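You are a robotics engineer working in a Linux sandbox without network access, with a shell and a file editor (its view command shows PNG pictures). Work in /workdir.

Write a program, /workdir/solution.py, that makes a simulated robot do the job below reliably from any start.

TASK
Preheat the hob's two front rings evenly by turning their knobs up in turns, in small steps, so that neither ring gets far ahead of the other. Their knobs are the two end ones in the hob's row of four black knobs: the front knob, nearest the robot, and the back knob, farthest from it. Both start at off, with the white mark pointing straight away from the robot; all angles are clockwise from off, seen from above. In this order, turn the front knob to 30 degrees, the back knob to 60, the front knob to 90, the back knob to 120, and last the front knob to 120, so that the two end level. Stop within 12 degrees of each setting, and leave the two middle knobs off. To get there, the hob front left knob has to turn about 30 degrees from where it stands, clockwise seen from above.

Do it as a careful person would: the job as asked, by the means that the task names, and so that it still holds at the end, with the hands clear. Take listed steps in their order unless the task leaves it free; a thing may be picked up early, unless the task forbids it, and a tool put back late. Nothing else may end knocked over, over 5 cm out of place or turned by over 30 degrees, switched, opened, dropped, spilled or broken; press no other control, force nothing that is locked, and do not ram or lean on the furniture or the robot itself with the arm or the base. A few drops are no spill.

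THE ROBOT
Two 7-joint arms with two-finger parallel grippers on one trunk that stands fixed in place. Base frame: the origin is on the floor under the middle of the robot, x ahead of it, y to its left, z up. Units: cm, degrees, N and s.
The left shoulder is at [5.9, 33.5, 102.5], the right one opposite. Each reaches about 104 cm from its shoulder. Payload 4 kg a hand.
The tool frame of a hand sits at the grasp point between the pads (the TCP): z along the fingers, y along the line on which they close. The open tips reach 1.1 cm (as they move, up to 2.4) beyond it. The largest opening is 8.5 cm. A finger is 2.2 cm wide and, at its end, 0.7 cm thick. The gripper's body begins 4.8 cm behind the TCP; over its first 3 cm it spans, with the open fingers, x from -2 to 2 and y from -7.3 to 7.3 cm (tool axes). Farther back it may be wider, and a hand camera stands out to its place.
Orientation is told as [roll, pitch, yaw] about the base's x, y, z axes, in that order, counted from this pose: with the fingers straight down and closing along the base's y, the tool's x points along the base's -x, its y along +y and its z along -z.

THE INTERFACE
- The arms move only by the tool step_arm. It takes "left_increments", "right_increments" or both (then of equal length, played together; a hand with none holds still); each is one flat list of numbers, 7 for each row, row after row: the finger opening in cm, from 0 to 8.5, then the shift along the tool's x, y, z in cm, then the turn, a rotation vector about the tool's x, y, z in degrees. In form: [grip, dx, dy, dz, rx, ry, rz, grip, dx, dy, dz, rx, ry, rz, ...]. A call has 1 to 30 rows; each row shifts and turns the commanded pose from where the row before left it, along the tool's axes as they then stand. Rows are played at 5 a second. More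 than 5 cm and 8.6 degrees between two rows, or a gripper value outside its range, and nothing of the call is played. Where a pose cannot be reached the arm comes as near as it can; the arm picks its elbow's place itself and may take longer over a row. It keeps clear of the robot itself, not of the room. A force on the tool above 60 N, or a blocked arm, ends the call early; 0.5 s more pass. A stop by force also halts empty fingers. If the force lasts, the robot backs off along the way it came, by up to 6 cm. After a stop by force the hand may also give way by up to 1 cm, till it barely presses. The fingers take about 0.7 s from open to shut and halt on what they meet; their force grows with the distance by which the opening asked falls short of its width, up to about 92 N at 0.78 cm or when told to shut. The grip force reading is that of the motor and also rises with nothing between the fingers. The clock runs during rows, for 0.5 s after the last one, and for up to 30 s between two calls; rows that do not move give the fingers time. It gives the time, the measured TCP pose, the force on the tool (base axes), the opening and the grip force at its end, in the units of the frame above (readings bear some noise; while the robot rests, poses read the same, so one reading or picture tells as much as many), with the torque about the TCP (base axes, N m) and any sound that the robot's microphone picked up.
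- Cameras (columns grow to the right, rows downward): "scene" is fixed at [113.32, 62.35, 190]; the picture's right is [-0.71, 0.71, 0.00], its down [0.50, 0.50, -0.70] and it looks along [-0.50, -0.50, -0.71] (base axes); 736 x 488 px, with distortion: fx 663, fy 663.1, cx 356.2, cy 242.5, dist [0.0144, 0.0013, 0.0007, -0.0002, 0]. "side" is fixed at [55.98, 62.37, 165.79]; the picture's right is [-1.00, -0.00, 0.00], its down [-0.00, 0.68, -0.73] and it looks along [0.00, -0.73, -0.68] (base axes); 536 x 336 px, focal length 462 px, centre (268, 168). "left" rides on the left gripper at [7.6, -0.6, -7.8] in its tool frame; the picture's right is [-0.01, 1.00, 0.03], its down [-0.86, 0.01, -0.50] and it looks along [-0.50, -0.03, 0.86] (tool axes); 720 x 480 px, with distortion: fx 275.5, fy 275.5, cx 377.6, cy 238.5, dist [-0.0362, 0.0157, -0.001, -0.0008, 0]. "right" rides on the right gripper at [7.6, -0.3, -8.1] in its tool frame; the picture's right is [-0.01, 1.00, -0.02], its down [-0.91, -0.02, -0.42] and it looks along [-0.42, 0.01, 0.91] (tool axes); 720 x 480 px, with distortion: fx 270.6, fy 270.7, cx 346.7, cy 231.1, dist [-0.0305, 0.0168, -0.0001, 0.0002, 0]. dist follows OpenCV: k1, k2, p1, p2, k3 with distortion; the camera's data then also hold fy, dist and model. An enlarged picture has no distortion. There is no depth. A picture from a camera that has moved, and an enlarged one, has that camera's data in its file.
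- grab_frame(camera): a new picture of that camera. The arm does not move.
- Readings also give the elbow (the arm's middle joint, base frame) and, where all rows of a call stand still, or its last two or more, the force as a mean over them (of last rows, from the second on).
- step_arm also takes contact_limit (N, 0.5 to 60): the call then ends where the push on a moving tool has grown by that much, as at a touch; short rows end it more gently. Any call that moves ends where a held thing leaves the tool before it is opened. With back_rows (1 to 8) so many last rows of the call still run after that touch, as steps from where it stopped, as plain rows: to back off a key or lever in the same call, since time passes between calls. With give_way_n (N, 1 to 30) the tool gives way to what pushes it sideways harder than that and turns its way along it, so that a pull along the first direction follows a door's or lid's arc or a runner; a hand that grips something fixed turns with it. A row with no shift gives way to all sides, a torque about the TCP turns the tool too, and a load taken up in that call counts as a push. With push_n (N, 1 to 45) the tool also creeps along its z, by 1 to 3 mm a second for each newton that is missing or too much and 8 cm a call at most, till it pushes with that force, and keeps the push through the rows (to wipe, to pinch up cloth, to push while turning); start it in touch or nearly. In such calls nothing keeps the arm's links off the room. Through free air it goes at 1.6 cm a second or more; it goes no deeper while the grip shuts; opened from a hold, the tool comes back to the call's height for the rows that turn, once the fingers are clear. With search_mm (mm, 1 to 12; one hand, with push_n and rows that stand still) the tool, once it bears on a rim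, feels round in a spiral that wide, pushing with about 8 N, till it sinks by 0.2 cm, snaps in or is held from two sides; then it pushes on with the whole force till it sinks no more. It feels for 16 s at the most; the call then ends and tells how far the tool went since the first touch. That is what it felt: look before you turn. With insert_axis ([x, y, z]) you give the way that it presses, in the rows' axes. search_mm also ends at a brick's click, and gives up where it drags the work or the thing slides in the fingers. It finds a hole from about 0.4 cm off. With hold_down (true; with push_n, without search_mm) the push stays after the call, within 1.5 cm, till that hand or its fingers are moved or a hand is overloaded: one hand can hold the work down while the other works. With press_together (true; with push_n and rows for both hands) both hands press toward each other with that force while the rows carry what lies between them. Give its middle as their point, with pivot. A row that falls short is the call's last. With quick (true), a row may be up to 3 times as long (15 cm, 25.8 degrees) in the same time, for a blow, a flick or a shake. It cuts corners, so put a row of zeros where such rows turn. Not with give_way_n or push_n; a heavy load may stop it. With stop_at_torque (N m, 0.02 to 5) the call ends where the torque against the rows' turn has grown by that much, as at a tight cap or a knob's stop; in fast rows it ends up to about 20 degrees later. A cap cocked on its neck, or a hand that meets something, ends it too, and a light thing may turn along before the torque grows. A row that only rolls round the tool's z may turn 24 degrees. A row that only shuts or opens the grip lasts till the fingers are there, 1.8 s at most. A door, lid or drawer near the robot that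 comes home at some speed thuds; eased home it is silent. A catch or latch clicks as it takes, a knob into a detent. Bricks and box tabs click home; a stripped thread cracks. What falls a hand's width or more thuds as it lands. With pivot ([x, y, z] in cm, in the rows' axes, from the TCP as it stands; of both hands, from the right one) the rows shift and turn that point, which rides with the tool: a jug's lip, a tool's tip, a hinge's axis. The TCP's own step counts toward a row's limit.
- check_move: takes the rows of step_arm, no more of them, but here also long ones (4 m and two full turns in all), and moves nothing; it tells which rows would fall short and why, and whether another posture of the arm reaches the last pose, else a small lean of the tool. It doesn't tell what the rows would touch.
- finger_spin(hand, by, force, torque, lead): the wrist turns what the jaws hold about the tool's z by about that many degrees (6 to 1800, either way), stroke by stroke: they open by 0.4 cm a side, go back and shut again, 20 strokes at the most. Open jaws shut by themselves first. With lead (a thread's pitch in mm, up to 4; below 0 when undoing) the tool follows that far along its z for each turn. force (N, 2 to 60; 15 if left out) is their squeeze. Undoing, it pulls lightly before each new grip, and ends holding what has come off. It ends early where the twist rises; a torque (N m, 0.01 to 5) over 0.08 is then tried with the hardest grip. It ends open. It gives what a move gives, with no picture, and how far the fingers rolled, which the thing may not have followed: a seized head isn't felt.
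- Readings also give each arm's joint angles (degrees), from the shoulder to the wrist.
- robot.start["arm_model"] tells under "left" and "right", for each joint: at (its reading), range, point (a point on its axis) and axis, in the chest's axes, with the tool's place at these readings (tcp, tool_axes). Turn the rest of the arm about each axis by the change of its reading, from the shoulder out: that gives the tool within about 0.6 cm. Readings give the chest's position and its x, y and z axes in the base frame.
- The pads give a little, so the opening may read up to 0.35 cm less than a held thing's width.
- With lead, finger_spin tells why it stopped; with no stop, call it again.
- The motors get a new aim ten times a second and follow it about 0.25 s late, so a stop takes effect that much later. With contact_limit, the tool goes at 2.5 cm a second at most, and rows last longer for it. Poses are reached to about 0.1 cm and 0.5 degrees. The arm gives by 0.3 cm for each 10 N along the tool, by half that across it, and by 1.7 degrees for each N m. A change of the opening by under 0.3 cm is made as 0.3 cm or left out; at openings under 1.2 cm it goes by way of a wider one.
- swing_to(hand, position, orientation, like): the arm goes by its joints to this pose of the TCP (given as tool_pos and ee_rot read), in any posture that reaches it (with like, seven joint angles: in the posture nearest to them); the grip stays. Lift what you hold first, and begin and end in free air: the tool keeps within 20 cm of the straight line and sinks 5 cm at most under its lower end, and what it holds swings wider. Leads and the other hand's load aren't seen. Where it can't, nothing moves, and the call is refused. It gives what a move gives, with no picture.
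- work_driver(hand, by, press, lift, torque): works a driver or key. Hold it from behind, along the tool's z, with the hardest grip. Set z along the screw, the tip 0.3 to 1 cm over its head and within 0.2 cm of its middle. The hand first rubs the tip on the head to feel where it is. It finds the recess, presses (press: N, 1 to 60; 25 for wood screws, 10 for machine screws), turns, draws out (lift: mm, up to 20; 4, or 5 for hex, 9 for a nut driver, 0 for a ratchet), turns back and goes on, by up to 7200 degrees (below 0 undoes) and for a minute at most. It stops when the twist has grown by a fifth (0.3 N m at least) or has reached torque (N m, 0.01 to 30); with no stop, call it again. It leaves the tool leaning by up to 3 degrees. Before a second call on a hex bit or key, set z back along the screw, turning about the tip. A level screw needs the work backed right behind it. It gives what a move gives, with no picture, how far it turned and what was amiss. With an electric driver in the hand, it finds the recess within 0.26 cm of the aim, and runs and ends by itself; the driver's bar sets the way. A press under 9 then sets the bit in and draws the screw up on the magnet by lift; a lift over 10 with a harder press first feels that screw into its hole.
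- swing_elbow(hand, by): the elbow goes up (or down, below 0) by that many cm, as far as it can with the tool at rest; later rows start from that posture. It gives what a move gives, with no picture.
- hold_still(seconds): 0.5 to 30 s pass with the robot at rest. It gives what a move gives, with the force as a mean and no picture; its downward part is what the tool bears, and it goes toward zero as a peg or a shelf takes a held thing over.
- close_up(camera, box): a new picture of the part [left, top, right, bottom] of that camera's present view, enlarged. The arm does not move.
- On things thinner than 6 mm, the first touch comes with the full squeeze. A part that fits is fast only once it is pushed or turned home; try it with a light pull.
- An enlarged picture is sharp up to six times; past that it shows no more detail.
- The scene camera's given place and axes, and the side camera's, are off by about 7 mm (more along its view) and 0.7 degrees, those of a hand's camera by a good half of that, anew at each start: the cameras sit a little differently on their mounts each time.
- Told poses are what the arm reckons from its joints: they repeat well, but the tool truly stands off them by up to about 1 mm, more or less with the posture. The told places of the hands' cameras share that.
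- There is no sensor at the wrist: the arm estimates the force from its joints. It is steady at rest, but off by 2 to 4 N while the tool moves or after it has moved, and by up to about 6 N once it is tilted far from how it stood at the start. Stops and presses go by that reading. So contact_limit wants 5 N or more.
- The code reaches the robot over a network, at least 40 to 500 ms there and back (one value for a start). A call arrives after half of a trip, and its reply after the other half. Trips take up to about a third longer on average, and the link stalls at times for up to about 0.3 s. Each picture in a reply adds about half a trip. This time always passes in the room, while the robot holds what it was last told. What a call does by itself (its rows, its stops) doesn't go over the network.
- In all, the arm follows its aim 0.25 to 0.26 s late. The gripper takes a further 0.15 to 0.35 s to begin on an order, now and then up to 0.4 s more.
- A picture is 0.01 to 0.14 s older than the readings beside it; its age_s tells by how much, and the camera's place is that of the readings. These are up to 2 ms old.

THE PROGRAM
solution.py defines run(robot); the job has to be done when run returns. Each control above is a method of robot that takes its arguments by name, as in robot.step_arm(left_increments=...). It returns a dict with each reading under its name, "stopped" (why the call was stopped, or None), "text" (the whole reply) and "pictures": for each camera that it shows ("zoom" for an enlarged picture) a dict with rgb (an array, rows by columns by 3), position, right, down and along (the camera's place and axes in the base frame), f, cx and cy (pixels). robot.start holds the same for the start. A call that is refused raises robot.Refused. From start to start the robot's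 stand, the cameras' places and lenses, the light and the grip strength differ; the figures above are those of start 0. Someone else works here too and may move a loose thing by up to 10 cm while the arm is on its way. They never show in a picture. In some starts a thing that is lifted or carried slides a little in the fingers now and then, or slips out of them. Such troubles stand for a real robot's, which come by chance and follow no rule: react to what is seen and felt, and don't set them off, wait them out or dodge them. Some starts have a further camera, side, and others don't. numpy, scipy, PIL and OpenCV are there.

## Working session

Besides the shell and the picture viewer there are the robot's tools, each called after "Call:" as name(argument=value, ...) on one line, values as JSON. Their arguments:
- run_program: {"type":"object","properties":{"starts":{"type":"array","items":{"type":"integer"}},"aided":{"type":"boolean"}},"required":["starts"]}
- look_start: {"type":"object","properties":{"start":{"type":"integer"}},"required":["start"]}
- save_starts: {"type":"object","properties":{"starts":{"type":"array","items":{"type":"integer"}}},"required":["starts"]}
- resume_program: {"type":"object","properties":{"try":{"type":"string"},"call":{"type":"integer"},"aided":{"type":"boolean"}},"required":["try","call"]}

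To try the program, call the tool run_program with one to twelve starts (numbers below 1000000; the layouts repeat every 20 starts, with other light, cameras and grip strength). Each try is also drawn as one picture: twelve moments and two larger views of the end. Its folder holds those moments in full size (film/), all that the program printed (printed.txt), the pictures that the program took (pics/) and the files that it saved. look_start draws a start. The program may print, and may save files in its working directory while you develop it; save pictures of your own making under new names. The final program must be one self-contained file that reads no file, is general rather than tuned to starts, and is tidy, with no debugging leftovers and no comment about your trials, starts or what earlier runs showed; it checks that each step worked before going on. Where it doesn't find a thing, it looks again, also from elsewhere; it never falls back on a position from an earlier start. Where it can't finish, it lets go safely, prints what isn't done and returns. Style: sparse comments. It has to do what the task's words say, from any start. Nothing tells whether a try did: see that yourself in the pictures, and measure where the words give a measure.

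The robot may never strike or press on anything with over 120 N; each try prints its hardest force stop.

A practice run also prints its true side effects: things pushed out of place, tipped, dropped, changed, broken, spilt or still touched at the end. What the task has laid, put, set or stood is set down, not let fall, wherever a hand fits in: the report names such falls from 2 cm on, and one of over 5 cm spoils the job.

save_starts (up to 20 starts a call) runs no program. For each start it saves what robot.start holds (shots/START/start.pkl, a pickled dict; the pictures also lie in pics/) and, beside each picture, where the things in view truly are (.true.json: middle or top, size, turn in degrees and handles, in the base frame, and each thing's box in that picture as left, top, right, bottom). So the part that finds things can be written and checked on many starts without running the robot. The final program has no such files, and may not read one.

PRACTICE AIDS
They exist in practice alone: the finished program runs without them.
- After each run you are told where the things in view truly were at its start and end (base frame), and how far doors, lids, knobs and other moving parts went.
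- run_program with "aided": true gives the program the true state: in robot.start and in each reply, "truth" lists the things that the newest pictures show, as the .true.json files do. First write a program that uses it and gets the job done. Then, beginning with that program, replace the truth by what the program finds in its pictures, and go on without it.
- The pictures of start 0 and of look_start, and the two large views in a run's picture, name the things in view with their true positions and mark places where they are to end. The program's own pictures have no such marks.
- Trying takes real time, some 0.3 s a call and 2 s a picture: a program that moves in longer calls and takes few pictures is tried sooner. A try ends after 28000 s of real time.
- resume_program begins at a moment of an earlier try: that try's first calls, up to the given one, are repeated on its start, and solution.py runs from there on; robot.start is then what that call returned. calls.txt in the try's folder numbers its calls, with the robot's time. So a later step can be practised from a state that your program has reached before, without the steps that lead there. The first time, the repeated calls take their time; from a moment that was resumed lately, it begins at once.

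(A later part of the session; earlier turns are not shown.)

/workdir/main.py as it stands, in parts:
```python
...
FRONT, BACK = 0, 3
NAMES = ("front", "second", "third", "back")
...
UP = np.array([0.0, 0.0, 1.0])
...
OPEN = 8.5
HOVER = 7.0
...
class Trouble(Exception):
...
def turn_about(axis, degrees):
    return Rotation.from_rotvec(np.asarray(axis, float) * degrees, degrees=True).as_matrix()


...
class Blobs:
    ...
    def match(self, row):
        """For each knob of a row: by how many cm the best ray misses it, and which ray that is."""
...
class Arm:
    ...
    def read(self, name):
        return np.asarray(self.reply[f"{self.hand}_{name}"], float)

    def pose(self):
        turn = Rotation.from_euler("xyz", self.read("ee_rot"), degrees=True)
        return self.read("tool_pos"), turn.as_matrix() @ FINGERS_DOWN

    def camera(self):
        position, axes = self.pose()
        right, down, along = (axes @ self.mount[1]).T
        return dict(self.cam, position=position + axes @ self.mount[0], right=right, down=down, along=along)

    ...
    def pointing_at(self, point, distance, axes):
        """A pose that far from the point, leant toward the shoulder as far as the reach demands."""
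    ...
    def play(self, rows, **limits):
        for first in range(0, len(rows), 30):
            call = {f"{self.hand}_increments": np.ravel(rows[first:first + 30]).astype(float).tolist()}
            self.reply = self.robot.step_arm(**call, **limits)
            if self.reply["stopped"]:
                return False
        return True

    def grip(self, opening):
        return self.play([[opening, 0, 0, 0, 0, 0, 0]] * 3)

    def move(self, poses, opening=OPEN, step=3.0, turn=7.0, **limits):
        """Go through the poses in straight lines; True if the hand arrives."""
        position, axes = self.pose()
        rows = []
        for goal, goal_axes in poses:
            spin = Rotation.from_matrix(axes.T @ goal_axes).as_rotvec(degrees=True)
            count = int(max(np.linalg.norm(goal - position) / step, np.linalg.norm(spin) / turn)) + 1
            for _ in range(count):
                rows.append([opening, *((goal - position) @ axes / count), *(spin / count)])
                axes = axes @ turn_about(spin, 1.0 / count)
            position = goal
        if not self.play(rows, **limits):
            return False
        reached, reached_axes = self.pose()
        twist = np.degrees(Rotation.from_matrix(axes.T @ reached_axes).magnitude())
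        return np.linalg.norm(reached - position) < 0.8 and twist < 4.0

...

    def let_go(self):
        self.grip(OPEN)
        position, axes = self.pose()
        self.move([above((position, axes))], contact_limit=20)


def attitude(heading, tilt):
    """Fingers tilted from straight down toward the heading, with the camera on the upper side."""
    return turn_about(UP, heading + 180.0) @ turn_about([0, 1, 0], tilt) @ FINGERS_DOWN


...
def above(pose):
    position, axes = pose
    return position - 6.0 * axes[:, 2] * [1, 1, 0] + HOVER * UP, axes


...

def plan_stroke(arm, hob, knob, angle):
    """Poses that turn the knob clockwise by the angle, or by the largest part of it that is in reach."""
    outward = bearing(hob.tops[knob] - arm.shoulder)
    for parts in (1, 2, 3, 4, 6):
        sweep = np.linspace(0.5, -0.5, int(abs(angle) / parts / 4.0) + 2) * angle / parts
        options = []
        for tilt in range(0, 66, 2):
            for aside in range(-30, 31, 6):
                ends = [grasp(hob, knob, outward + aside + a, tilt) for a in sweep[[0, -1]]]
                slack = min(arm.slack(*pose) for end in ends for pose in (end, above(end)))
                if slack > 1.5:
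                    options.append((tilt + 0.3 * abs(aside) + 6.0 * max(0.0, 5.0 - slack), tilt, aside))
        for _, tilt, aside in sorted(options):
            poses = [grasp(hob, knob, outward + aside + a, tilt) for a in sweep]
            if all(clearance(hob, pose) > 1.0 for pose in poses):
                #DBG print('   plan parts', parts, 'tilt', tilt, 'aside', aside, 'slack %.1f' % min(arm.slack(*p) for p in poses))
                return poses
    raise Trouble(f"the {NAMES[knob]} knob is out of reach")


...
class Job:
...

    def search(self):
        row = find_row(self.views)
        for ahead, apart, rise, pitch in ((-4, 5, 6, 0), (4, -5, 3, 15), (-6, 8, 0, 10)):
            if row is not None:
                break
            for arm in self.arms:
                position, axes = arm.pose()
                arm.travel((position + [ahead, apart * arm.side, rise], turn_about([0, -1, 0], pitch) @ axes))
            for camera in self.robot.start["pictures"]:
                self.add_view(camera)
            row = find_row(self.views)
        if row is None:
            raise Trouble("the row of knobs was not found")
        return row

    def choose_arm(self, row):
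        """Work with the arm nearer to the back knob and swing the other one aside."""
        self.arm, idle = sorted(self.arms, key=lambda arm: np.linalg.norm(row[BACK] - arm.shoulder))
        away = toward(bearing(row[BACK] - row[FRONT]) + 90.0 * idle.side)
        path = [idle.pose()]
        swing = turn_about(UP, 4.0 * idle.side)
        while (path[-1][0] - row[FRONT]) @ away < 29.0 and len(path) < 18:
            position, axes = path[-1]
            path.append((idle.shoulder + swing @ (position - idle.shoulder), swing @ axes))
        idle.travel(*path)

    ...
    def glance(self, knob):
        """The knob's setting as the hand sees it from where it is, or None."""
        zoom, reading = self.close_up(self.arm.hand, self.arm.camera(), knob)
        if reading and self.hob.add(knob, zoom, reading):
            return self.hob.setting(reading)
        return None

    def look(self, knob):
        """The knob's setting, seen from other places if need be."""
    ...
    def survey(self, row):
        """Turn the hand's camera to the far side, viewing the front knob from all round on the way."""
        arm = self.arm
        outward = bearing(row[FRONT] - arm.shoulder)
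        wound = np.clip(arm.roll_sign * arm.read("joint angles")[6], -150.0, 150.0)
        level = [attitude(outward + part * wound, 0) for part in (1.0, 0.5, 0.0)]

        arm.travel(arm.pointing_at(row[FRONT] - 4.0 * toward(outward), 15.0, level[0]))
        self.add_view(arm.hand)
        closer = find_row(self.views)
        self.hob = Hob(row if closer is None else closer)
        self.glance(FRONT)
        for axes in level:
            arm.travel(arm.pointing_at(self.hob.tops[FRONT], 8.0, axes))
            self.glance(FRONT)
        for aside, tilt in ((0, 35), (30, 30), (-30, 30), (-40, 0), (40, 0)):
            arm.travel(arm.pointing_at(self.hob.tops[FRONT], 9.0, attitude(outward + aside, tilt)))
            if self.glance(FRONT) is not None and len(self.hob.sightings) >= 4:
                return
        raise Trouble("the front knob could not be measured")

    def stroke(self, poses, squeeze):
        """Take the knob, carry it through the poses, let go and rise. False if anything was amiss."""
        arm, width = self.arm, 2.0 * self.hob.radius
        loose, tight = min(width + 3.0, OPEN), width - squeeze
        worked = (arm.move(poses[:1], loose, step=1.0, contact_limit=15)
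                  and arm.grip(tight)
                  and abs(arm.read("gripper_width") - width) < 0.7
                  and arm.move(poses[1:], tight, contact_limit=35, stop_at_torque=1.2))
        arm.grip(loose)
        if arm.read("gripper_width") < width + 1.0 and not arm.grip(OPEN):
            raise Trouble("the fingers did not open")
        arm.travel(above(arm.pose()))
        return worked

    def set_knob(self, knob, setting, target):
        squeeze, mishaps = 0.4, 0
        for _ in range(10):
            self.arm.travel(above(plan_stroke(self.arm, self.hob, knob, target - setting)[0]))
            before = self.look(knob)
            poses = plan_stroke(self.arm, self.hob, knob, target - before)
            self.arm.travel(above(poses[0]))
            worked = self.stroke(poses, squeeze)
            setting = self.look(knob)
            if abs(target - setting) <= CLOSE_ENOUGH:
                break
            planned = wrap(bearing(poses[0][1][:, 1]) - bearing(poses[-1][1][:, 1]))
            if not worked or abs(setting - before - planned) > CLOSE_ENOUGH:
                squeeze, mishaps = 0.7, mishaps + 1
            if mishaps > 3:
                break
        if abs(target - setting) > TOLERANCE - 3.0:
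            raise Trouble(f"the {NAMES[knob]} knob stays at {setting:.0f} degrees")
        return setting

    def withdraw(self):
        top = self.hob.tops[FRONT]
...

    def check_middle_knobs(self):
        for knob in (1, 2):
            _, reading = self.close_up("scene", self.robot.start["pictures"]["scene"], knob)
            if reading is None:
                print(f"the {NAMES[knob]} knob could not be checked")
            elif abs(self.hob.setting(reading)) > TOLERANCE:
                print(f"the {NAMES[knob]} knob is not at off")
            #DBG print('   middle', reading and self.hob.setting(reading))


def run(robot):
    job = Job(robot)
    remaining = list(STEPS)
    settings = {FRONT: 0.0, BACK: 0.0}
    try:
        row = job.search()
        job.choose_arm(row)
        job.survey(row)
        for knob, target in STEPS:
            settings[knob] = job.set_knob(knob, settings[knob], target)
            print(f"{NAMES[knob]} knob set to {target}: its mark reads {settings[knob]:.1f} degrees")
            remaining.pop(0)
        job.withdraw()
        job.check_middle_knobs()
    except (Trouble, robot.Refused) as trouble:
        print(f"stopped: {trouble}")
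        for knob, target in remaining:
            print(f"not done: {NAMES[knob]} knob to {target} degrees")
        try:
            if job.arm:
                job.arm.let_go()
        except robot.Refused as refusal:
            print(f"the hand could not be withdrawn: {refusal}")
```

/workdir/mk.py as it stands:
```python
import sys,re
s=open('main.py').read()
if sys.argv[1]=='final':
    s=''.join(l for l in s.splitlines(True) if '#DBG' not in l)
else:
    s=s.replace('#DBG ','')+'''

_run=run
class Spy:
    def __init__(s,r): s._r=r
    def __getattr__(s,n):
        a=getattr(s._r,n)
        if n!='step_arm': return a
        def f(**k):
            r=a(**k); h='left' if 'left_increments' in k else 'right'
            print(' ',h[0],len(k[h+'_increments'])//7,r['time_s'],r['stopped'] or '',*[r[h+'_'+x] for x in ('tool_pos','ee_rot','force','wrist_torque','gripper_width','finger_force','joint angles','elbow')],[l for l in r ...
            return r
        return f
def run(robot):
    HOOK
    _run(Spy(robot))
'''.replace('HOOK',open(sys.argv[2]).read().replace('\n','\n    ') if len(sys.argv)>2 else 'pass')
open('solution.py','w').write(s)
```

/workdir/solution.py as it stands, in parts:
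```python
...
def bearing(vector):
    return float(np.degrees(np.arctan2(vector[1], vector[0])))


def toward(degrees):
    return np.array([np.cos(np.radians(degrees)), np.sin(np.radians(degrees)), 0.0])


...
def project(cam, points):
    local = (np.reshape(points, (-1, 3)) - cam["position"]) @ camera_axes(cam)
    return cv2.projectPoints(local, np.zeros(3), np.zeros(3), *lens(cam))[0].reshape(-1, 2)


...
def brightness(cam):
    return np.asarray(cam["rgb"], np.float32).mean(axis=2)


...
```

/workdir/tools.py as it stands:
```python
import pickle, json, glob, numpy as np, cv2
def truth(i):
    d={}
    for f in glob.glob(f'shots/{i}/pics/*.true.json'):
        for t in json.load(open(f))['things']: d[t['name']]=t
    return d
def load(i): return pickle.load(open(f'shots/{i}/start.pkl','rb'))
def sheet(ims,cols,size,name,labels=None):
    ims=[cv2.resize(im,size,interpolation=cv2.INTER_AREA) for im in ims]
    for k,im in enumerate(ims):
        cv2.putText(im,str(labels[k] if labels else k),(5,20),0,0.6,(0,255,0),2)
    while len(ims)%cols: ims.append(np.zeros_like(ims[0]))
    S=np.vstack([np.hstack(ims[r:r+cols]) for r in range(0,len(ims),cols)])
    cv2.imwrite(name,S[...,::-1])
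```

Call:
run_program(starts=[14,0,9])

```text
start 14: the program ran to its end; ended at 115 s after 60 calls; force stops 0; side effects: none; picture: runs/007_start14/film.png
truly, at the start (base frame, cm): hob front left knob middle [56.1, -2.7, 91.3], turned to 180.0 degrees (shut 180.0, open 0.0); hob front right knob middle [90.2, 0.6, 91.3], turned to 180.0 degrees (shut 180.0, open 0.0); hob back left knob middle [67.4, -1.6, 91.3], turned to 180.0 degrees (shut 180.0, open 0.0); spice drawer middle [51.0, 25.7, 75.6], slid to 3.06 (shut 0.0, open 33.9); hob back right knob middle [78.8, -0.5, 91.3], turned to 180.0 degrees (shut 180.0, open 0.0)
truly, at the end (base frame, cm): hob front left knob middle [56.1, -2.7, 91.3], turned to 60.1 degrees (shut 180.0, open 0.0); hob front right knob middle [90.2, 0.6, 91.3], turned to 60.2 degrees (shut 180.0, open 0.0); hob back left knob middle [67.4, -1.6, 91.3], turned to 180.0 degrees (shut 180.0, open 0.0); hob back right knob middle [78.8, -0.5, 91.3], turned to 180.0 degrees (shut 180.0, open 0.0); spice drawer middle [51.0, 25.7, 75.6], slid to 3.06 (shut 0.0, open 33.9)
truly, parts that move: hob front left knob turns from 180 (shut) to 0 (open) degrees: 180 at the start, 60.1 to 180 on the way, 60.1 at the end; hob front right knob turns from 180 (shut) to 0 (open) degrees: 180 at the start, 60.2 to 180 on the way, 60.2 at the end; hob back left knob turns from 180 (shut) to 0 (open) degrees: 180 at the start, 180 to 180 on the way, 180 at the end; spice drawer slides from 0 (shut) to 339 (open) mm: 30.6 at the start, 30.6 to 30.6 on the way, 30.6 at the end; hob back right knob turns from 180 (shut) to 0 (open) degrees: 180 at the start, 180 to 180 on the way, 180 at the end
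0, 128.9] [0.0, -0.9, 0.4] [0.06, 0.15, 0.15] 8.52 0.0 [-9.6, 68.3, -66.9, 44.9, 35.1, 42.6, 30.7] [44.21, 40.4, 118.6] 
   read rim 0.82 r 1.60 off 0.30 -0.53   white 1.34 rival 0.02 slope -0.13
   fit [55.97, -2.71, 92.75, 89.97, 0.52, 92.79, 1.6, 0.61, -0.04, 0.53, 0.06, 0.26, -0.13, -0.04] worst 0.05 last 0.05 setting 120.0
back knob set to 120: its mark reads 120.0 degrees
   plan parts 1 tilt 0 aside 0 slack 8.3
  l 11 97.3  [56.05, -2.73, 100.64] [0.0, 0.1, 159.3] [-0.9, 0.0, 1.8] [0.18, -0.06, -0.2] 8.52 0.0 [21.9, 50.7, -42.2, 44.1, 31.5, 93.2, -29.1] [36.21, 21.61, 129.48] 
   read rim 0.66 r 1.57 off 0.85 -0.30   white 1.87 rival 0.02 slope 0.14
   fit [55.98, -2.7, 92.75, 89.97, 0.51, 92.8, 1.6, 0.6, -0.05, 0.54, 0.07, 0.25, -0.15, -0.06] worst 0.06 last 0.05 setting 90.2
   plan parts 1 tilt 0 aside 0 slack 8.3
  l 1 99.1  [56.04, -2.64, 100.39] [0.0, 0.0, 159.3] [-0.4, -0.2, 1.3] [0.22, -0.05, -0.1] 8.52 0.1 [21.7, 50.7, -42.2, 44.6, 31.4, 92.8, -29.2] [36.32, 21.69, 129.51] 
  l 7 102.7  [55.98, -2.66, 93.48] [0.0, 0.0, 159.3] [-0.5, -1.4, 0.7] [0.28, 0.02, -0.27] 6.24 0.1 [19.9, 52.5, -40.9, 54.6, 31.7, 82.2, -31.7] [37.4, 22.41, 128.41] 
  l 3 105.4  [55.98, -2.67, 93.52] [-0.1, 0.0, 159.3] [-0.3, -1.7, 2.9] [0.32, 0.04, -0.31] 3.28 19.4 [19.9, 52.5, -40.9, 54.6, 31.7, 82.2, -31.7] [37.4, 22.41, 128.41] 
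  l 8 107.8  [56.0, -2.65, 93.52] [-0.1, -0.2, 129.9] [-1.2, 0.9, 5.1] [0.38, 0.07, -0.09] 3.28 20.1 [18.1, 54.3, -47.2, 54.1, 36.9, 84.2, -4.8] [38.5, 23.1, 127.41] ['heard: click']
  l 3 109.8  [55.97, -2.73, 93.41] [0.3, 0.0, 129.7] [-0.4, -1.1, 1.4] [0.27, -0.04, -0.06] 6.28 0.1 [17.9, 54.4, -47.4, 54.4, 36.7, 83.8, -4.5] [38.52, 23.31, 127.41] 
  l 3 111.1  [55.98, -2.74, 100.35] [0.3, 0.0, 129.7] [-0.6, -1.0, 0.1] [0.21, 0.0, -0.15] 8.52 0.0 [20.5, 51.8, -46.9, 44.5, 34.8, 93.7, -1.0] [37.0, 22.19, 128.9] 
   read rim 0.63 r 1.57 off 0.45 -0.60   white 1.79 rival 0.02 slope 0.05
   fit [55.98, -2.7, 92.75, 89.97, 0.51, 92.8, 1.6, 0.6, -0.05, 0.54, 0.08, 0.25, -0.16, -0.04] worst 0.06 last 0.02 setting 119.8
front knob set to 120: its mark reads 119.8 degrees
  l 4 113.5  [51.1, 0.84, 109.85] [-0.1, 0.4, 144.5] [-0.5, -1.1, -1.1] [0.15, -0.15, -0.32] 8.52 0.1 [17.7, 41.0, -48.0, 47.3, 30.0, 100.6, -16.0] [32.19, 25.39, 134.49] 
   read rim 0.81 r 1.60 off -0.82 -0.55   white 1.34 rival 0.04 slope 0.23
   middle -0.340764141759621
   read rim 0.83 r 1.62 off -0.47 -0.53   white 1.36 rival 0.04 slope 0.21
   middle -0.23304531805865736

start 0: the program ran to its end; ended at 100 s after 60 calls; force stops 0; side effects: none; picture: runs/007_start0/film.png
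truly, at the start (base frame, cm): hob front left knob middle [49.6, 5.8, 97.9], turned to 180.0 degrees (shut 180.0, open 0.0); hob front right knob middle [84.3, 8.0, 97.9], turned to 180.0 degrees (shut 180.0, open 0.0); hob back left knob middle [61.2, 6.5, 97.9], turned to 180.0 degrees (shut 180.0, open 0.0); hob back right knob middle [72.8, 7.3, 97.9], turned to 180.0 degrees (shut 180.0, open 0.0)
truly, at the end (base frame, cm): hob front left knob middle [49.6, 5.8, 97.9], turned to 59.9 degrees (shut 180.0, open 0.0); hob front right knob middle [84.3, 8.0, 97.9], turned to 60.6 degrees (shut 180.0, open 0.0); hob back left knob middle [61.2, 6.5, 97.9], turned to 180.0 degrees (shut 180.0, open 0.0); hob back right knob middle [72.8, 7.3, 97.9], turned to 180.0 degrees (shut 180.0, open 0.0)
truly, parts that move: hob front left knob turns from 180 (shut) to 0 (open) degrees: 180 at the start, 59.9 to 180 on the way, 59.9 at the end; hob front right knob turns from 180 (shut) to 0 (open) degrees: 180 at the start, 60.6 to 180 on the way, 60.6 at the end; hob back left knob turns from 180 (shut) to 0 (open) degrees: 180 at the start, 180 to 180 on the way, 180 at the end; hob back right knob turns from 180 (shut) to 0 (open) degrees: 180 at the start, 180 to 180 on the way, 180 at the end
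06, 11.35, 107.04] [0.0, 39.9, 132.7] [0.2, -0.9, 0.9] [0.19, 0.11, 0.03] 8.51 0.0 [-6.3, 51.3, -40.2, 43.6, 9.9, 57.5, 32.8] [38.29, 37.29, 129.11] 
   read rim 0.84 r 1.62 off 0.47 -0.23   white 1.52 rival 0.01 slope -0.09
   fit [49.52, 5.73, 99.35, 84.26, 7.99, 99.34, 1.61, 0.6, 0.17, 0.46, 0.12, 0.22, -0.07, 0.0] worst 0.04 last 0.01 setting 119.7
back knob set to 120: its mark reads 119.7 degrees
   plan parts 1 tilt 0 aside 0 slack 14.7
  l 11 84.9  [49.5, 5.69, 107.15] [-0.2, 0.4, 163.0] [-1.4, -1.6, 2.1] [0.34, -0.21, -0.16] 8.51 0.0 [18.5, 30.3, -25.5, 64.1, 12.9, 87.9, -24.3] [26.1, 26.92, 138.99] 
   read rim 0.66 r 1.57 off 0.78 -0.03   white 1.88 rival 0.03 slope 0.15
   fit [49.51, 5.73, 99.35, 84.26, 7.99, 99.34, 1.61, 0.6, 0.17, 0.45, 0.12, 0.23, -0.06, 0.0] worst 0.04 last 0.03 setting 90.4
   plan parts 1 tilt 0 aside 0 slack 14.7
  l 1 86.2  [49.53, 5.68, 106.98] [0.1, -0.4, 162.4] [0.9, -2.3, 1.8] [0.43, 0.15, 0.05] 8.51 0.1 [18.3, 31.0, -25.7, 63.2, 12.6, 88.7, -23.5] [26.61, 26.81, 138.7] 
  l 7 89.6  [49.54, 5.73, 100.04] [-0.1, 0.2, 162.9] [0.3, -1.8, 1.0] [0.23, 0.04, 0.06] 6.25 0.1 [17.0, 32.4, -26.3, 74.2, 14.3, 76.5, -26.0] [27.5, 27.1, 138.21] 
  l 3 92.4  [49.53, 5.7, 100.03] [0.0, 0.1, 162.8] [-2.3, -5.0, 1.4] [1.02, -0.24, 0.05] 3.37 54.4 [17.0, 32.4, -26.3, 74.2, 14.2, 76.5, -25.8] [27.5, 27.1, 138.21] 
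  l 8 94.6  [49.52, 5.7, 100.04] [0.0, 0.2, 133.2] [-2.7, -1.6, 1.6] [-0.2, 0.05, 0.02] 3.37 53.8 [13.5, 33.6, -32.9, 74.1, 17.9, 77.1, 1.0] [28.5, 28.29, 137.72] ['heard: click']
  l 3 96.2  [49.62, 5.76, 100.04] [0.0, 0.0, 133.2] [-0.2, -3.0, 1.8] [0.47, -0.11, -0.07] 6.19 0.0 [13.5, 33.8, -32.9, 73.8, 18.0, 77.5, 1.1] [28.59, 28.19, 137.6] 
  l 3 97.3  [49.54, 5.8, 107.08] [0.0, 0.0, 133.2] [-0.2, 0.1, -1.2] [-0.1, 0.02, -0.07] 8.48 0.1 [14.7, 31.8, -32.9, 63.6, 16.6, 88.9, 3.0] [27.3, 28.08, 138.41] 
   read rim 0.70 r 1.57 off 0.57 -0.38   white 1.79 rival 0.03 slope 0.04
   fit [49.5, 5.73, 99.35, 84.26, 7.99, 99.33, 1.61, 0.61, 0.18, 0.45, 0.15, 0.22, -0.06, -0.01] worst 0.04 last 0.04 setting 120.3
front knob set to 120: its mark reads 120.3 degrees
  l 4 99.3  [44.44, 8.88, 116.32] [-0.1, 0.2, 147.9] [0.7, -2.8, 0.1] [0.38, 0.02, 0.03] 8.48 0.1 [13.5, 22.7, -32.4, 59.8, 12.3, 100.2, -9.5] [21.6, 29.9, 141.4] 
   read rim 0.82 r 1.60 off 0.07 -0.28   white 1.60 rival 0.03 slope 0.15
   middle -1.0586067719452785
   read rim 0.83 r 1.60 off -0.03 -0.07   white 1.60 rival 0.03 slope 0.18
   middle -0.6895261365041279

start 9: the program ran to its end; ended at 23 s after 13 calls; force stops 0; side effects: none; picture: runs/007_start9/film.png
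truly, at the start (base frame, cm): hob front left knob middle [41.2, -32.2, 101.7], turned to 180.0 degrees (shut 180.0, open 0.0); hob front right knob middle [72.4, -57.6, 101.7], turned to 180.0 degrees (shut 180.0, open 0.0); hob back left knob middle [51.6, -40.7, 101.7], turned to 180.0 degrees (shut 180.0, open 0.0); hob back right knob middle [62.0, -49.2, 101.7], turned to 180.0 degrees (shut 180.0, open 0.0); spice drawer middle [61.4, -5.6, 84.1], slid to 4.45 (shut 0.0, open 37.8)
truly, at the end (base frame, cm): hob front left knob middle [41.2, -32.2, 101.7], turned to 180.0 degrees (shut 180.0, open 0.0); hob front right knob middle [72.4, -57.6, 101.7], turned to 180.0 degrees (shut 180.0, open 0.0); hob back left knob middle [51.6, -40.7, 101.7], turned to 180.0 degrees (shut 180.0, open 0.0); hob back right knob middle [62.0, -49.2, 101.7], turned to 180.0 degrees (shut 180.0, open 0.0); spice drawer middle [61.4, -5.6, 84.1], slid to 4.45 (shut 0.0, open 37.8)
truly, parts that move: hob front left knob turns from 180 (shut) to 0 (open) degrees: 180 at the start, 180 to 180 on the way, 180 at the end; hob front right knob turns from 180 (shut) to 0 (open) degrees: 180 at the start, 180 to 180 on the way, 180 at the end; hob back left knob turns from 180 (shut) to 0 (open) degrees: 180 at the start, 180 to 180 on the way, 180 at the end; hob back right knob turns from 180 (shut) to 0 (open) degrees: 180 at the start, 180 to 180 on the way, 180 at the end; spice drawer slides from 0 (shut) to 378 (open) mm: 44.5 at the start, 44.5 to 44.5 on the way, 44.5 at the end
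, -129.9] [7.51, -23.29, 143.39] 
   read rim 0.78 r 1.90 off 0.07 0.30   white 1.44 rival 0.03 slope -0.13
   fit [41.35, -32.14, 103.18, 73.19, -58.53, 103.18, 1.91, 0.7, -0.01, -0.01, 0.01, -0.01, 0.0, -0.01] worst 0.02 last 0.02 setting 0.3
  r 3 7.5  [41.35, -32.18, 111.2] [0.0, -0.1, 31.7] [0.2, 0.3, -0.7] [-0.15, 0.03, 0.18] 8.51 0.0 [68.2, 15.1, 86.9, 90.3, -15.2, 88.8, -129.4] [11.4, -22.67, 142.92] 
   read rim 0.76 r 1.90 off -0.23 -0.07   white 1.47 rival 0.05 slope -0.13
   fit [40.99, -32.31, 103.68, 73.19, -58.53, 103.68, 1.86, 0.69, -0.01, -0.01, 0.04, -0.18, 0.05, -0.08] worst 0.02 last 0.02 setting -0.1
  r 11 11.3  [41.04, -32.34, 111.64] [0.0, 0.0, 106.1] [1.6, -1.1, -0.5] [0.07, 0.15, -0.01] 8.51 0.1 [58.4, 7.3, 66.5, 89.8, -6.7, 87.3, -65.6] [9.9, -28.41, 144.11] 
   read rim 0.65 r 1.85 off 0.23 -0.23   white 1.60 rival 0.04 slope -0.08
   fit [41.18, -32.22, 103.49, 73.19, -58.53, 103.49, 1.89, 0.68, -0.03, 0.08, 0.08, -0.18, 0.01, -0.09] worst 0.03 last 0.02 setting 0.4
  r 11 15.1  [41.22, -32.19, 111.57] [-0.2, 0.0, -179.4] [0.3, 0.0, -0.8] [-0.03, 0.11, 0.04] 8.51 0.0 [48.2, 6.1, 53.9, 89.5, -5.1, 86.9, 6.4] [9.91, -29.8, 144.31] 
   read rim 0.76 r 1.77 off 0.05 -0.03   white 1.73 rival 0.03 slope 0.03
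   fit [41.17, -32.21, 103.49, 73.19, -58.53, 103.49, 1.86, 0.68, -0.01, 0.1, 0.08, -0.22, 0.0, -0.1] worst 0.03 last 0.03 setting 0.6
  r 6 18.2 stopped in row 6 (right hand): the arm was blocked (upper arm on something outside); the commanded pose is now the measured one [36.3, -32.06, 110.77] [0.6, 32.9, -178.9] [1.2, 0.1, 0.2] [-0.12, 0.14, 0.02] 8.51 0.0 [48.7, -29.4, 21.1, 122.6, 29.6, 57.8, -36.5] [-7.11, -48.79, 139.21] 
stopped: the right hand did not get there: stopped in row 6 (right hand): the arm was blocked (upper arm on something outside); the commanded pose is now the measured one
not done: front knob to 30 degrees
not done: back knob to 60 degrees
not done: front knob to 90 degrees
not done: back knob to 120 degrees
not done: front knob to 120 degrees
  r 3 19.5  [36.3, -32.07, 110.78] [0.6, 32.9, -178.9] [1.1, 0.2, 0.0] [-0.12, 0.13, 0.01] 8.51 0.0 [48.7, -29.4, 21.1, 122.5, 29.6, 57.8, -36.5] [-7.11, -48.79, 139.21] 
  r 3 22.6 stopped in row 3 (right hand): the arm was blocked (upper arm on something outside); the commanded pose is now the measured one [34.55, -31.41, 114.71] [2.4, 31.3, -177.7] [2.8, 3.4, -0.6] [-0.45, 0.11, -0.2] 8.51 0.1 [47.7, -29.7, 15.8, 115.3, 26.9, 68.2, -34.9] [-7.48, -48.71, 139.1]
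```

View /workdir/runs/007_start9/film.png

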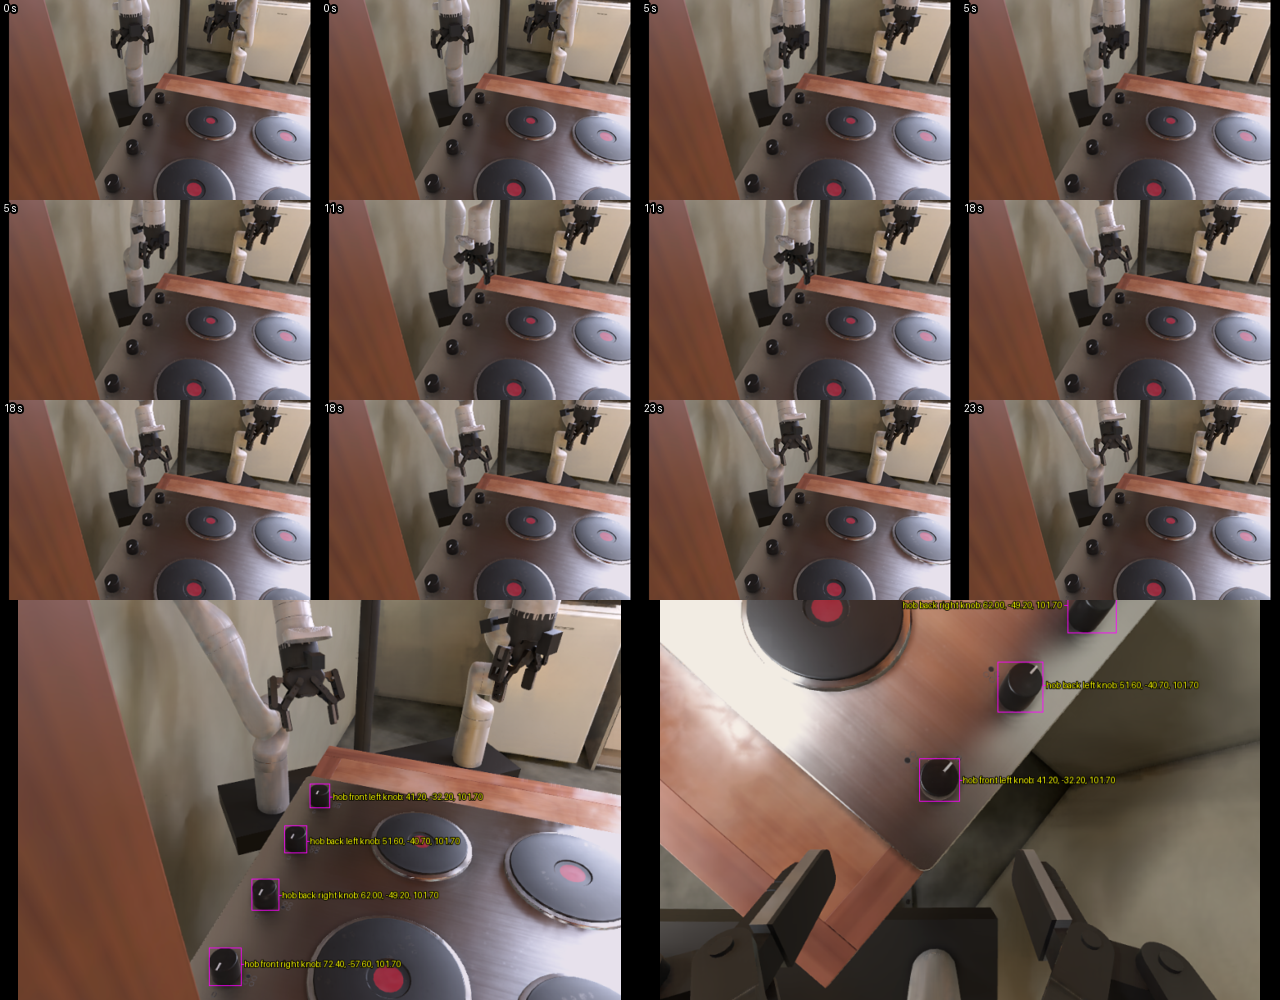

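```bash
cd /workdir; grep -v "read rim\|   fit" runs/007_start14/printed.txt | cut -c1-200 | sed -n '1,8p;18,28p;40,50p'; head -3 runs/007_start9/printed.txt; python3 -c "
from tools import *
for i in range(20):
    s=load(i);print(i,s['right_joint angles'],s['right_elbow'],s['left_elbow'])
"
```

```text
  r 7 2.5  [44.78, -34.5, 108.54] [0.2, 0.2, -24.0] [1.0, 0.4, 1.5] [-0.14, 0.07, 0.04] 8.52 0.1 [-42.9, 17.6, -54.8, 86.1, 14.1, 83.8, 143.9] [14.39, -41.89, 142.71] 
  l 7 4.7  [52.2, -0.36, 106.1] [0.0, 0.2, -1.9] [-1.1, -0.1, 0.7] [0.07, -0.14, -0.09] 8.52 0.1 [23.9, 40.3, -29.5, 49.5, 18.5, 93.9, 136.0] [30.9, 22.6, 134.81] 
  l 3 7.5  [55.42, -2.71, 100.57] [0.1, -0.4, -2.4] [-0.6, -1.3, 1.3] [0.2, 0.0, -0.17] 8.52 0.0 [25.7, 47.0, -28.3, 46.8, 20.6, 89.7, 136.4] [33.8, 20.28, 131.41] 
  l 11 11.3  [55.14, -2.63, 101.07] [0.3, 0.0, 71.3] [-0.4, -0.8, 0.0] [0.28, 0.03, -0.16] 8.52 0.1 [30.5, 45.3, -14.2, 46.2, 9.9, 89.7, 68.0] [31.91, 18.31, 132.2] 
  l 11 15.1  [55.99, -2.73, 100.47] [0.4, 0.1, 144.1] [0.5, -2.2, -0.2] [0.3, 0.12, -0.17] 8.52 0.1 [35.2, 45.3, -0.1, 45.9, -0.3, 88.7, 0.6] [30.81, 16.23, 132.1] 
  l 5 17.9  [51.76, 0.39, 99.93] [-0.1, 35.1, 144.0] [-0.2, -0.9, 0.3] [0.19, 0.01, -0.01] 8.52 0.1 [33.8, 17.0, -1.7, 106.8, 0.7, 21.2, 0.1] [16.51, 26.6, 142.7] 
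   plan parts 1 tilt 0 aside 0 slack 8.3
  l 6 20.9  [56.0, -2.74, 100.38] [0.0, -0.1, 159.4] [-0.7, -0.5, -0.1] [0.07, -0.05, -0.24] 8.52 0.0 [36.8, 45.6, 3.6, 45.4, -2.6, 89.2, -13.5] [30.39, 15.39, 131.9] 
  l 12 39.6  [84.25, -0.21, 100.39] [-0.1, 51.9, -171.0] [-1.0, -0.9, 1.7] [0.0, 0.13, 0.03] 8.48 0.1 [45.4, 57.8, 32.9, 46.9, 10.9, 40.2, -51.5] [31.6, 8.02, 124.6] 
   plan parts 1 tilt 52 aside 0 slack 3.4
  l 1 41.4  [84.48, -0.24, 100.33] [-0.1, 52.0, -171.1] [0.1, -0.9, 0.9] [-0.05, 0.06, 0.09] 8.48 0.0 [45.1, 58.1, 32.8, 46.2, 10.9, 40.4, -51.3] [31.81, 8.0, 124.41] 
  l 9 45.5  [89.16, 0.32, 93.36] [-0.1, 52.0, -171.1] [0.3, -0.7, 1.4] [-0.1, 0.11, 0.19] 6.28 0.0 [39.8, 68.1, 31.6, 36.1, 9.5, 39.6, -51.8] [36.52, 8.4, 117.91] 
  l 3 47.5  [89.15, 0.44, 93.37] [-0.1, 52.4, -170.9] [-1.2, 1.5, 1.5] [0.15, 0.05, 0.27] 3.28 19.8 [40.1, 68.0, 32.0, 36.7, 9.7, 39.1, -52.4] [36.41, 8.3, 117.9] 
  l 16 51.5  [89.49, 1.27, 93.48] [0.0, 51.9, 128.7] [-0.8, 0.5, 0.9] [0.23, -0.17, 0.24] 3.28 19.2 [-0.1, 72.7, -48.7, 34.1, 13.1, 39.9, 43.5] [46.0, 33.91, 115.38] ['heard: click']
  l 3 53.4  [89.42, 1.19, 93.34] [0.8, 52.0, 129.4] [0.1, -1.3, 1.6] [0.19, 0.04, 0.1] 6.24 0.1 [-0.2, 72.9, -48.9, 34.1, 12.9, 39.9, 43.5] [46.11, 33.9, 115.3] 
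  l 3 54.8  [86.42, 4.84, 100.22] [0.4, 51.8, 129.0] [-0.2, -1.2, 1.1] [0.15, 0.18, 0.1] 8.52 0.1 [-6.3, 63.8, -49.5, 43.7, 11.5, 41.0, 41.4] [43.21, 37.91, 121.5] 
back knob set to 60: its mark reads 60.2 degrees
   plan parts 1 tilt 0 aside 0 slack 8.3
  l 11 58.8  [56.0, -2.7, 100.57] [0.0, 0.4, 173.8] [0.4, -2.3, -0.6] [0.5, 0.07, -0.18] 8.52 0.1 [29.3, 46.3, -17.3, 45.5, 12.7, 89.2, -35.4] [32.71, 18.69, 131.71] 
  l 1 80.0  [84.38, -0.31, 100.48] [-0.2, 52.2, -171.0] [-0.1, -0.8, 1.6] [0.02, 0.16, 0.12] 8.52 0.1 [37.1, 56.2, 8.1, 45.8, 40.1, 44.5, -64.7] [34.21, 12.29, 125.81] 
  l 9 84.2  [89.12, 0.41, 93.42] [-0.3, 52.1, -171.6] [-1.0, -1.2, 2.2] [0.01, 0.08, 0.08] 6.24 0.0 [33.5, 66.4, 7.6, 36.3, 38.8, 42.1, -62.7] [38.51, 12.11, 119.3] 
  l 3 86.2  [89.12, 0.42, 93.46] [-0.2, 51.8, -171.5] [-0.9, -1.2, 2.3] [-0.01, 0.09, 0.02] 3.28 19.4 [33.4, 66.4, 7.3, 35.9, 38.6, 42.5, -62.2] [38.52, 12.22, 119.2] 
  l 15 90.0  [89.39, 1.35, 93.51] [-0.8, 52.2, 128.2] [3.5, 0.7, 2.7] [0.36, -0.03, 0.09] 3.24 19.2 [-2.7, 75.9, -64.6, 35.4, 34.5, 40.6, 35.4] [46.58, 35.81, 113.3] 
  l 3 92.0  [89.38, 1.3, 93.4] [0.2, 51.8, 129.0] [-0.1, -0.8, 0.8] [0.02, 0.1, 0.09] 6.24 0.0 [-2.3, 76.2, -64.8, 34.4, 34.2, 41.7, 35.5] [46.6, 35.5, 113.1] ['heard: click']
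  l 3 93.4  [86.3, 5.0, 100.22] [-0.1, 52.0, 128.9] [0.0, -0.9, 0.4] [0.06, 0.15, 0.15] 8.52 0.0 [-9.6, 68.3, -66.9, 44.9, 35.1, 42.6, 30.7] [44.21, 40.4, 118.6] 
back knob set to 120: its mark reads 120.0 degrees
   plan parts 1 tilt 0 aside 0 slack 8.3
  l 11 97.3  [56.05, -2.73, 100.64] [0.0, 0.1, 159.3] [-0.9, 0.0, 1.8] [0.18, -0.06, -0.2] 8.52 0.0 [21.9, 50.7, -42.2, 44.1, 31.5, 93.2, -29.1] [36.21, 21.61, 129.48] 
   plan parts 1 tilt 0 aside 0 slack 8.3
  l 1 99.1  [56.04, -2.64, 100.39] [0.0, 0.0, 159.3] [-0.4, -0.2, 1.3] [0.22, -0.05, -0.1] 8.52 0.1 [21.7, 50.7, -42.2, 44.6, 31.4, 92.8, -29.2] [36.32, 21.69, 129.51] 
  l 9 2.7  [46.53, 4.88, 120.83] [-0.3, 0.3, 15.6] [-0.5, -1.1, 0.4] [0.3, -0.06, -0.07] 8.51 0.0 [35.9, 29.0, 4.2, 37.5, -2.7, 113.5, 131.0] [22.9, 21.4, 139.33] 
  r 5 4.6  [37.14, -32.57, 116.25] [0.1, 0.3, 31.7] [0.4, 1.0, -0.7] [-0.24, -0.04, 0.06] 8.51 0.0 [89.5, 12.5, 108.9, 86.9, -11.8, 97.3, -129.9] [7.51, -23.29, 143.39] 
   read rim 0.78 r 1.90 off 0.07 0.30   white 1.44 rival 0.03 slope -0.13
0 [34.9, 8.9, -2.0, 73.3, 0.3, 97.8, 143.0] [11.71, -29.7, 143.99] [11.9, 34.18, 144.08]
1 [120.5, -18.6, 82.3, 81.6, 18.8, 100.4, 144.9] [13.5, -43.5, 142.59] [19.8, 31.41, 142.22]
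2 [92.7, -11.8, 69.3, 84.6, 11.2, 99.4, 158.0] [7.3, -40.98, 143.81] [22.3, 22.7, 139.89]
3 [-13.2, -0.8, 2.0, 85.4, 0.0, 95.4, -164.6] [5.3, -33.39, 144.61] [20.5, 18.51, 139.19]
4 [128.8, -32.4, 92.8, 91.4, 32.3, 87.4, 143.0] [20.69, -49.4, 138.4] [20.71, 28.41, 141.59]
5 [36.0, 19.2, 54.1, 82.2, -15.5, 86.3, -162.5] [18.1, -25.21, 142.01] [17.59, 33.2, 142.9]
6 [107.9, -24.2, 63.9, 80.1, 23.0, 109.5, 142.0] [12.01, -48.6, 141.09] [17.81, 19.9, 140.7]
7 [131.7, -27.0, 79.5, 80.6, 27.2, 103.1, 133.0] [19.12, -46.2, 140.21] [8.9, 33.0, 144.5]
8 [129.8, -24.6, 79.9, 77.1, 25.3, 105.8, 136.5] [17.71, -45.3, 141.01] [28.81, 23.9, 136.58]
9 [72.1, 11.1, 105.6, 78.8, -11.0, 104.1, -149.1] [9.99, -25.11, 143.71] [19.31, 17.41, 139.3]
10 [31.2, 7.7, -5.2, 74.5, 0.7, 97.8, 143.7] [11.09, -30.5, 144.2] [6.59, 33.28, 144.6]
11 [-17.9, 19.4, -38.5, 83.2, 12.0, 81.5, 159.2] [18.81, -37.78, 142.29] [18.69, 31.18, 142.59]
12 [-39.3, 12.9, -69.1, 82.4, 12.1, 92.8, 151.3] [12.2, -39.31, 143.59] [21.01, 25.4, 141.1]
13 [-33.0, 19.2, -73.2, 81.0, 18.4, 92.9, 141.6] [16.62, -41.12, 142.4] [10.81, 30.21, 144.19]
14 [-22.7, 19.9, -62.3, 86.1, 17.6, 84.6, 140.3] [18.41, -39.11, 142.21] [17.71, 32.88, 142.9]
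15 [-30.3, 21.9, -72.8, 85.6, 20.8, 87.8, 137.8] [18.61, -41.48, 141.7] [18.41, 31.5, 142.71]
16 [29.6, 2.5, -1.3, 76.4, 0.1, 101.1, 149.1] [7.81, -32.58, 144.5] [6.71, 33.19, 144.59]
17 [25.5, 0.6, -4.0, 80.6, 0.1, 98.8, 150.5] [6.49, -33.27, 144.62] [9.21, 31.78, 144.41]
18 [29.6, 0.6, 0.4, 79.0, -0.1, 100.3, 150.8] [6.61, -33.29, 144.59] [14.29, 28.69, 143.52]
19 [-6.3, 10.2, -31.0, 88.2, 5.3, 83.0, 155.1] [12.99, -34.4, 143.9] [18.49, 33.2, 142.7]
```

```bash
cd /workdir; python3 -c "
from tools import *
from solution import *
for l in range(20):
  t=truth(l);F=np.array(t['hob front left knob']['centre']);B=np.array(t['hob front right knob']['centre'])
  u=toward(bearing(B-F));n=toward(bearing(B-F)-90);offs=np.arange(30,70,0.5);o=[]
  for i in range(l,100,20):
    s=load(i);c=s['pictures']['right'];g=np.log(cv2.GaussianBlur(brightness(c),(0,0),1)+5)
    prof=[]
    for d in offs:
        P=F*[1,1,0]+d*n+np.outer(np.linspace(0,40,30),u);px=project(c,P).astype(np.float32)
        prof.append(cv2.remap(g,px[None],None,cv2.INTER_LINEAR).mean())
    o.append(offs[np.argmax(np.gradient(prof))])
  print(l,'wall',np.median(o),'spacing %.1f'%(np.linalg.norm(B-F)/3),'shoulder %.0f elbow %.0f hand %.0f'%tuple((np.array(p)-F)@n for p in ([6,-33,0],s['right_elbow'],s['right_tool_pos'])), 'D left-right %.1f'%(np.hypot(B[0]-6,B[1]-33)-np.hypot(B[0]-6,B[1]+33)))
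"
```

```text
0 wall 50.0 spacing 11.6 shoulder 36 elbow 32 hand 13 D left-right -6.2
1 wall 45.0 spacing 11.2 shoulder 26 elbow 34 hand 23 D left-right 6.1
2 wall 47.0 spacing 11.6 shoulder 22 elbow 35 hand 12 D left-right 15.9
3 wall 47.5 spacing 10.5 shoulder 22 elbow 19 hand 16 D left-right 41.7
4 wall 44.5 spacing 11.2 shoulder 20 elbow 10 hand 26 D left-right 14.4
5 wall 44.5 spacing 11.7 shoulder 25 elbow 33 hand 23 D left-right 8.3
6 wall 47.0 spacing 13.2 shoulder 13 elbow 30 hand 6 D left-right 20.3
7 wall 53.5 spacing 11.8 shoulder 28 elbow 28 hand 11 D left-right 1.5
8 wall 47.5 spacing 11.7 shoulder 27 elbow 30 hand 12 D left-right 11.3
9 wall 49.5 spacing 13.4 shoulder 23 elbow 24 hand 14 D left-right 41.5
10 wall 48.0 spacing 10.5 shoulder 32 elbow 29 hand 12 D left-right -4.4
11 wall 46.0 spacing 10.8 shoulder 32 elbow 37 hand 19 D left-right 2.1
12 wall 50.0 spacing 12.9 shoulder 27 elbow 42 hand 24 D left-right 11.3
13 wall 51.0 spacing 11.8 shoulder 31 elbow 30 hand 11 D left-right 5.4
14 wall 46.0 spacing 11.4 shoulder 25 elbow 30 hand 16 D left-right -0.4
15 wall 46.0 spacing 11.0 shoulder 28 elbow 12 hand 22 D left-right 8.7
16 wall 51.0 spacing 11.6 shoulder 29 elbow 28 hand 12 D left-right -0.4
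17 wall 47.0 spacing 10.9 shoulder 27 elbow 28 hand 14 D left-right -1.0
18 wall 50.0 spacing 12.2 shoulder 27 elbow 31 hand 14 D left-right 8.4
19 wall 44.0 spacing 11.9 shoulder 29 elbow 35 hand 17 D left-right 1.7
```

```bash
cd /workdir; python3 - <<'E'
s=open('main.py').read()
def rep(a,b):
    global s
    assert s.count(a)==1,a
    s=s.replace(a,b)
def between(a,b,new):
    global s
    i=s.index(a);j=s.index(b,i);s=s[:i]+new+s[j:]
rep('"""Go through the poses in straight lines; True if the hand arrives."""','"""Go through the poses in straight lines; False if something stops the arm."""')
between('        if not self.play(rows, **limits):','def attitude','''        return self.play(rows, **limits)

    def is_at(self, pose, distance=0.8, angle=4.0):
        position, axes = self.pose()
        twist = np.degrees(Rotation.from_matrix(axes.T @ pose[1]).magnitude())
        return np.linalg.norm(position - pose[0]) < distance and twist < angle

    def travel(self, *poses):
        """Move through free air; if that fails, go back and try once more with the elbow up."""
        origin = self.pose()
        for _ in range(2):
            if self.move(poses) and self.is_at(poses[-1], 2.5, 15.0):
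                return
            reason = self.reply["stopped"] or "out of reach"
            if not self.move([origin], step=1.5, turn=4.0) or not self.raise_elbow():
                break
        raise Trouble(f"the {self.hand} hand did not get there: {reason}")

    def raise_elbow(self):
        """Bring an elbow that sticks out sideways back over the arm; True if it was moved."""
        position, axes = self.pose()
        across = toward(bearing(position - self.hand_length * axes[:, 2] - self.shoulder) + 90.0)
        if abs((self.read("elbow") - self.shoulder) @ across) < 4.0:
            return False
        try:
            self.reply = self.robot.swing_elbow(hand=self.hand, by=12)
        except self.robot.Refused:
            return False
        return True


''')
rep('def plan_stroke(arm, hob, knob, angle):','def plan_stroke(arm, hob, knob, angle, least_tilt=0):')
rep('for tilt in range(0, 66, 2):','for tilt in range(least_tilt, 66, 2):')
between('        for ahead, apart, rise, pitch in','            for camera in self.robot','''        for ahead, apart, rise in ((0, 0, 6), (9, 0, 0), (-9, 5, 2)):
            if row is not None:
                break
            for arm in self.arms:
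                position, axes = arm.pose()
                unwind = turn_about(UP, -35.0 * np.sign(arm.winding()))
                arm.travel((position + [ahead, apart * arm.side, rise], unwind @ axes))
''')
rep('''    def camera(self):''','''    def winding(self):
        """How far the wrist is rolled from the middle of its range, anticlockwise seen from above."""
        return self.roll_sign * self.read("joint angles")[6]

    def camera(self):''')
rep('np.clip(arm.roll_sign * arm.read("joint angles")[6], -150.0, 150.0)','np.clip(arm.winding(), -150.0, 150.0)')
rep('''    def search(self):
''','''    def search(self):
        for arm in self.arms:
            arm.raise_elbow()
''')
rep('@ away < 29.0','@ away < 26.0')
rep('"""Turn the hand\'s camera to the far side, viewing the front knob from all round on the way."""','"""Measure both end knobs from several sides, bringing the hand\'s camera round to the far side."""')
between('        for aside, tilt in ((0, 35)','    def stroke','''        for aside in (40, -40, 20, -20):
            if len(self.hob.sightings) < 3:
                arm.travel(arm.pointing_at(self.hob.tops[FRONT], 10.0, attitude(outward + aside, 0)))
                self.glance(FRONT)
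        if len(self.hob.sightings) < 3:
            raise Trouble("the front knob could not be measured")

        arm.raise_elbow()
        for angle in (40, -40):
            arm.travel(above(plan_stroke(arm, self.hob, BACK, angle, least_tilt=30)[0]))
            self.look(BACK)

''')
rep('''            raise Trouble(f"the {NAMES[knob]} knob stays at {setting:.0f} degrees")
''','''            raise Trouble(f"the {NAMES[knob]} knob stays at {setting:.0f} degrees")
        if knob == FRONT:
            self.arm.raise_elbow()
''')
rep('''contact_limit=15)
''','''contact_limit=15)
                  and arm.is_at(poses[0])
''')
rep('''    def check_middle_knobs''','''    def let_go(self):
        if self.hob and self.arm.pose()[0][2] < self.hob.tops[FRONT, 2] + HOVER - 2.0:
            self.arm.grip(OPEN)
            self.arm.move([above(self.arm.pose())], contact_limit=20)

    def check_middle_knobs''')
rep('''            if job.arm:
                job.arm.let_go()
''','''            job.let_go()
''')
open('main.py','w').write(s)
s=open('mk.py').read()
s=s.replace("if n!='step_arm': return a","if n not in ('step_arm','swing_elbow'): return a").replace("h='left' if 'left_increments' in k else 'right'","h=k.get('hand','left' if 'left_increments' in k else 'right')").replace("len(k[h+'_increments'])//7","len(k.get(h+'_increments',[]))//7")
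s=s.replace("    _run(Spy(robot))\n","""    import io,contextlib
    buf=io.StringIO()
    try:
        with contextlib.redirect_stdout(buf): _run(Spy(robot))
    finally:
        open('log.txt','w').write(buf.getvalue())
        print(chr(10).join(l for l in buf.getvalue().splitlines() if not l.startswith(' ')))
""")
open('mk.py','w').write(s)
E
python3 mk.py dbg
cat > summ.py <<'E'
import sys,re,glob,ast,numpy as np
from tools import truth
for d in sorted(glob.glob(f'runs/{sys.argv[1]}_start*'),key=lambda d:int(d.split('start')[1])%20):
    n=int(d.split('start')[1]);t=truth(n%20);F=np.array(t['hob front left knob']['centre']);B=np.array(t['hob front right knob']['centre']);hz=t['hob front left knob']['pivot'][2]
    u=(B-F)/np.linalg.norm(B-F);nr=np.array([u[1],-u[0],0]);top=2*F[2]-hz
    L=open(d+'/log.txt').read().splitlines()
    M=[[ast.literal_eval(x) for x in re.findall(r'\[[-\d., ]+\]',l)] for l in L if re.match(r'  [lr] \d',l)]
    fits=[np.array(ast.literal_eval(re.search(r'fit (\[.*\])',l)[1])) for l in L if ' fit [' in l]
    e=[np.r_[q[:2]-F[:2],q[2]-top,q[3:5]-B[:2]] for q in fits[6:]] or [np.zeros(5)]
    g=lambda k:[float(x) for x in re.findall(k+r' (-?[\d.]+)','\n'.join(L))] or [np.nan]
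    print(n,'Fmax %.0f'%max(np.linalg.norm(m[2]) for m in M),'Tz %.2f'%max(abs(m[3][2]) for m in M),'elbow off %.0f z+%.0f'%(max((np.array(m[5])-F)@nr for m in M),min(m[5][2]-hz for m in M)),'hand off %.0f'%max((np.array(m[0])-F)@nr for m in M),'err',np.round(np.abs(e).max(0),2).tolist(),'reads',len(g('read rim')),'fits',len(fits),'rim %.2f white %.2f rival %.2f slope %.2f worst %.2f'%(min(g('read rim')),min(g('white')),max(g('rival')),np.abs(g('slope')).max(),max(g('worst'))),'tilt',max(g('tilt')),'parts',max(g('parts')),'stops',sum('stopped' in l for l in L))
E
```

```text
(no output)
```

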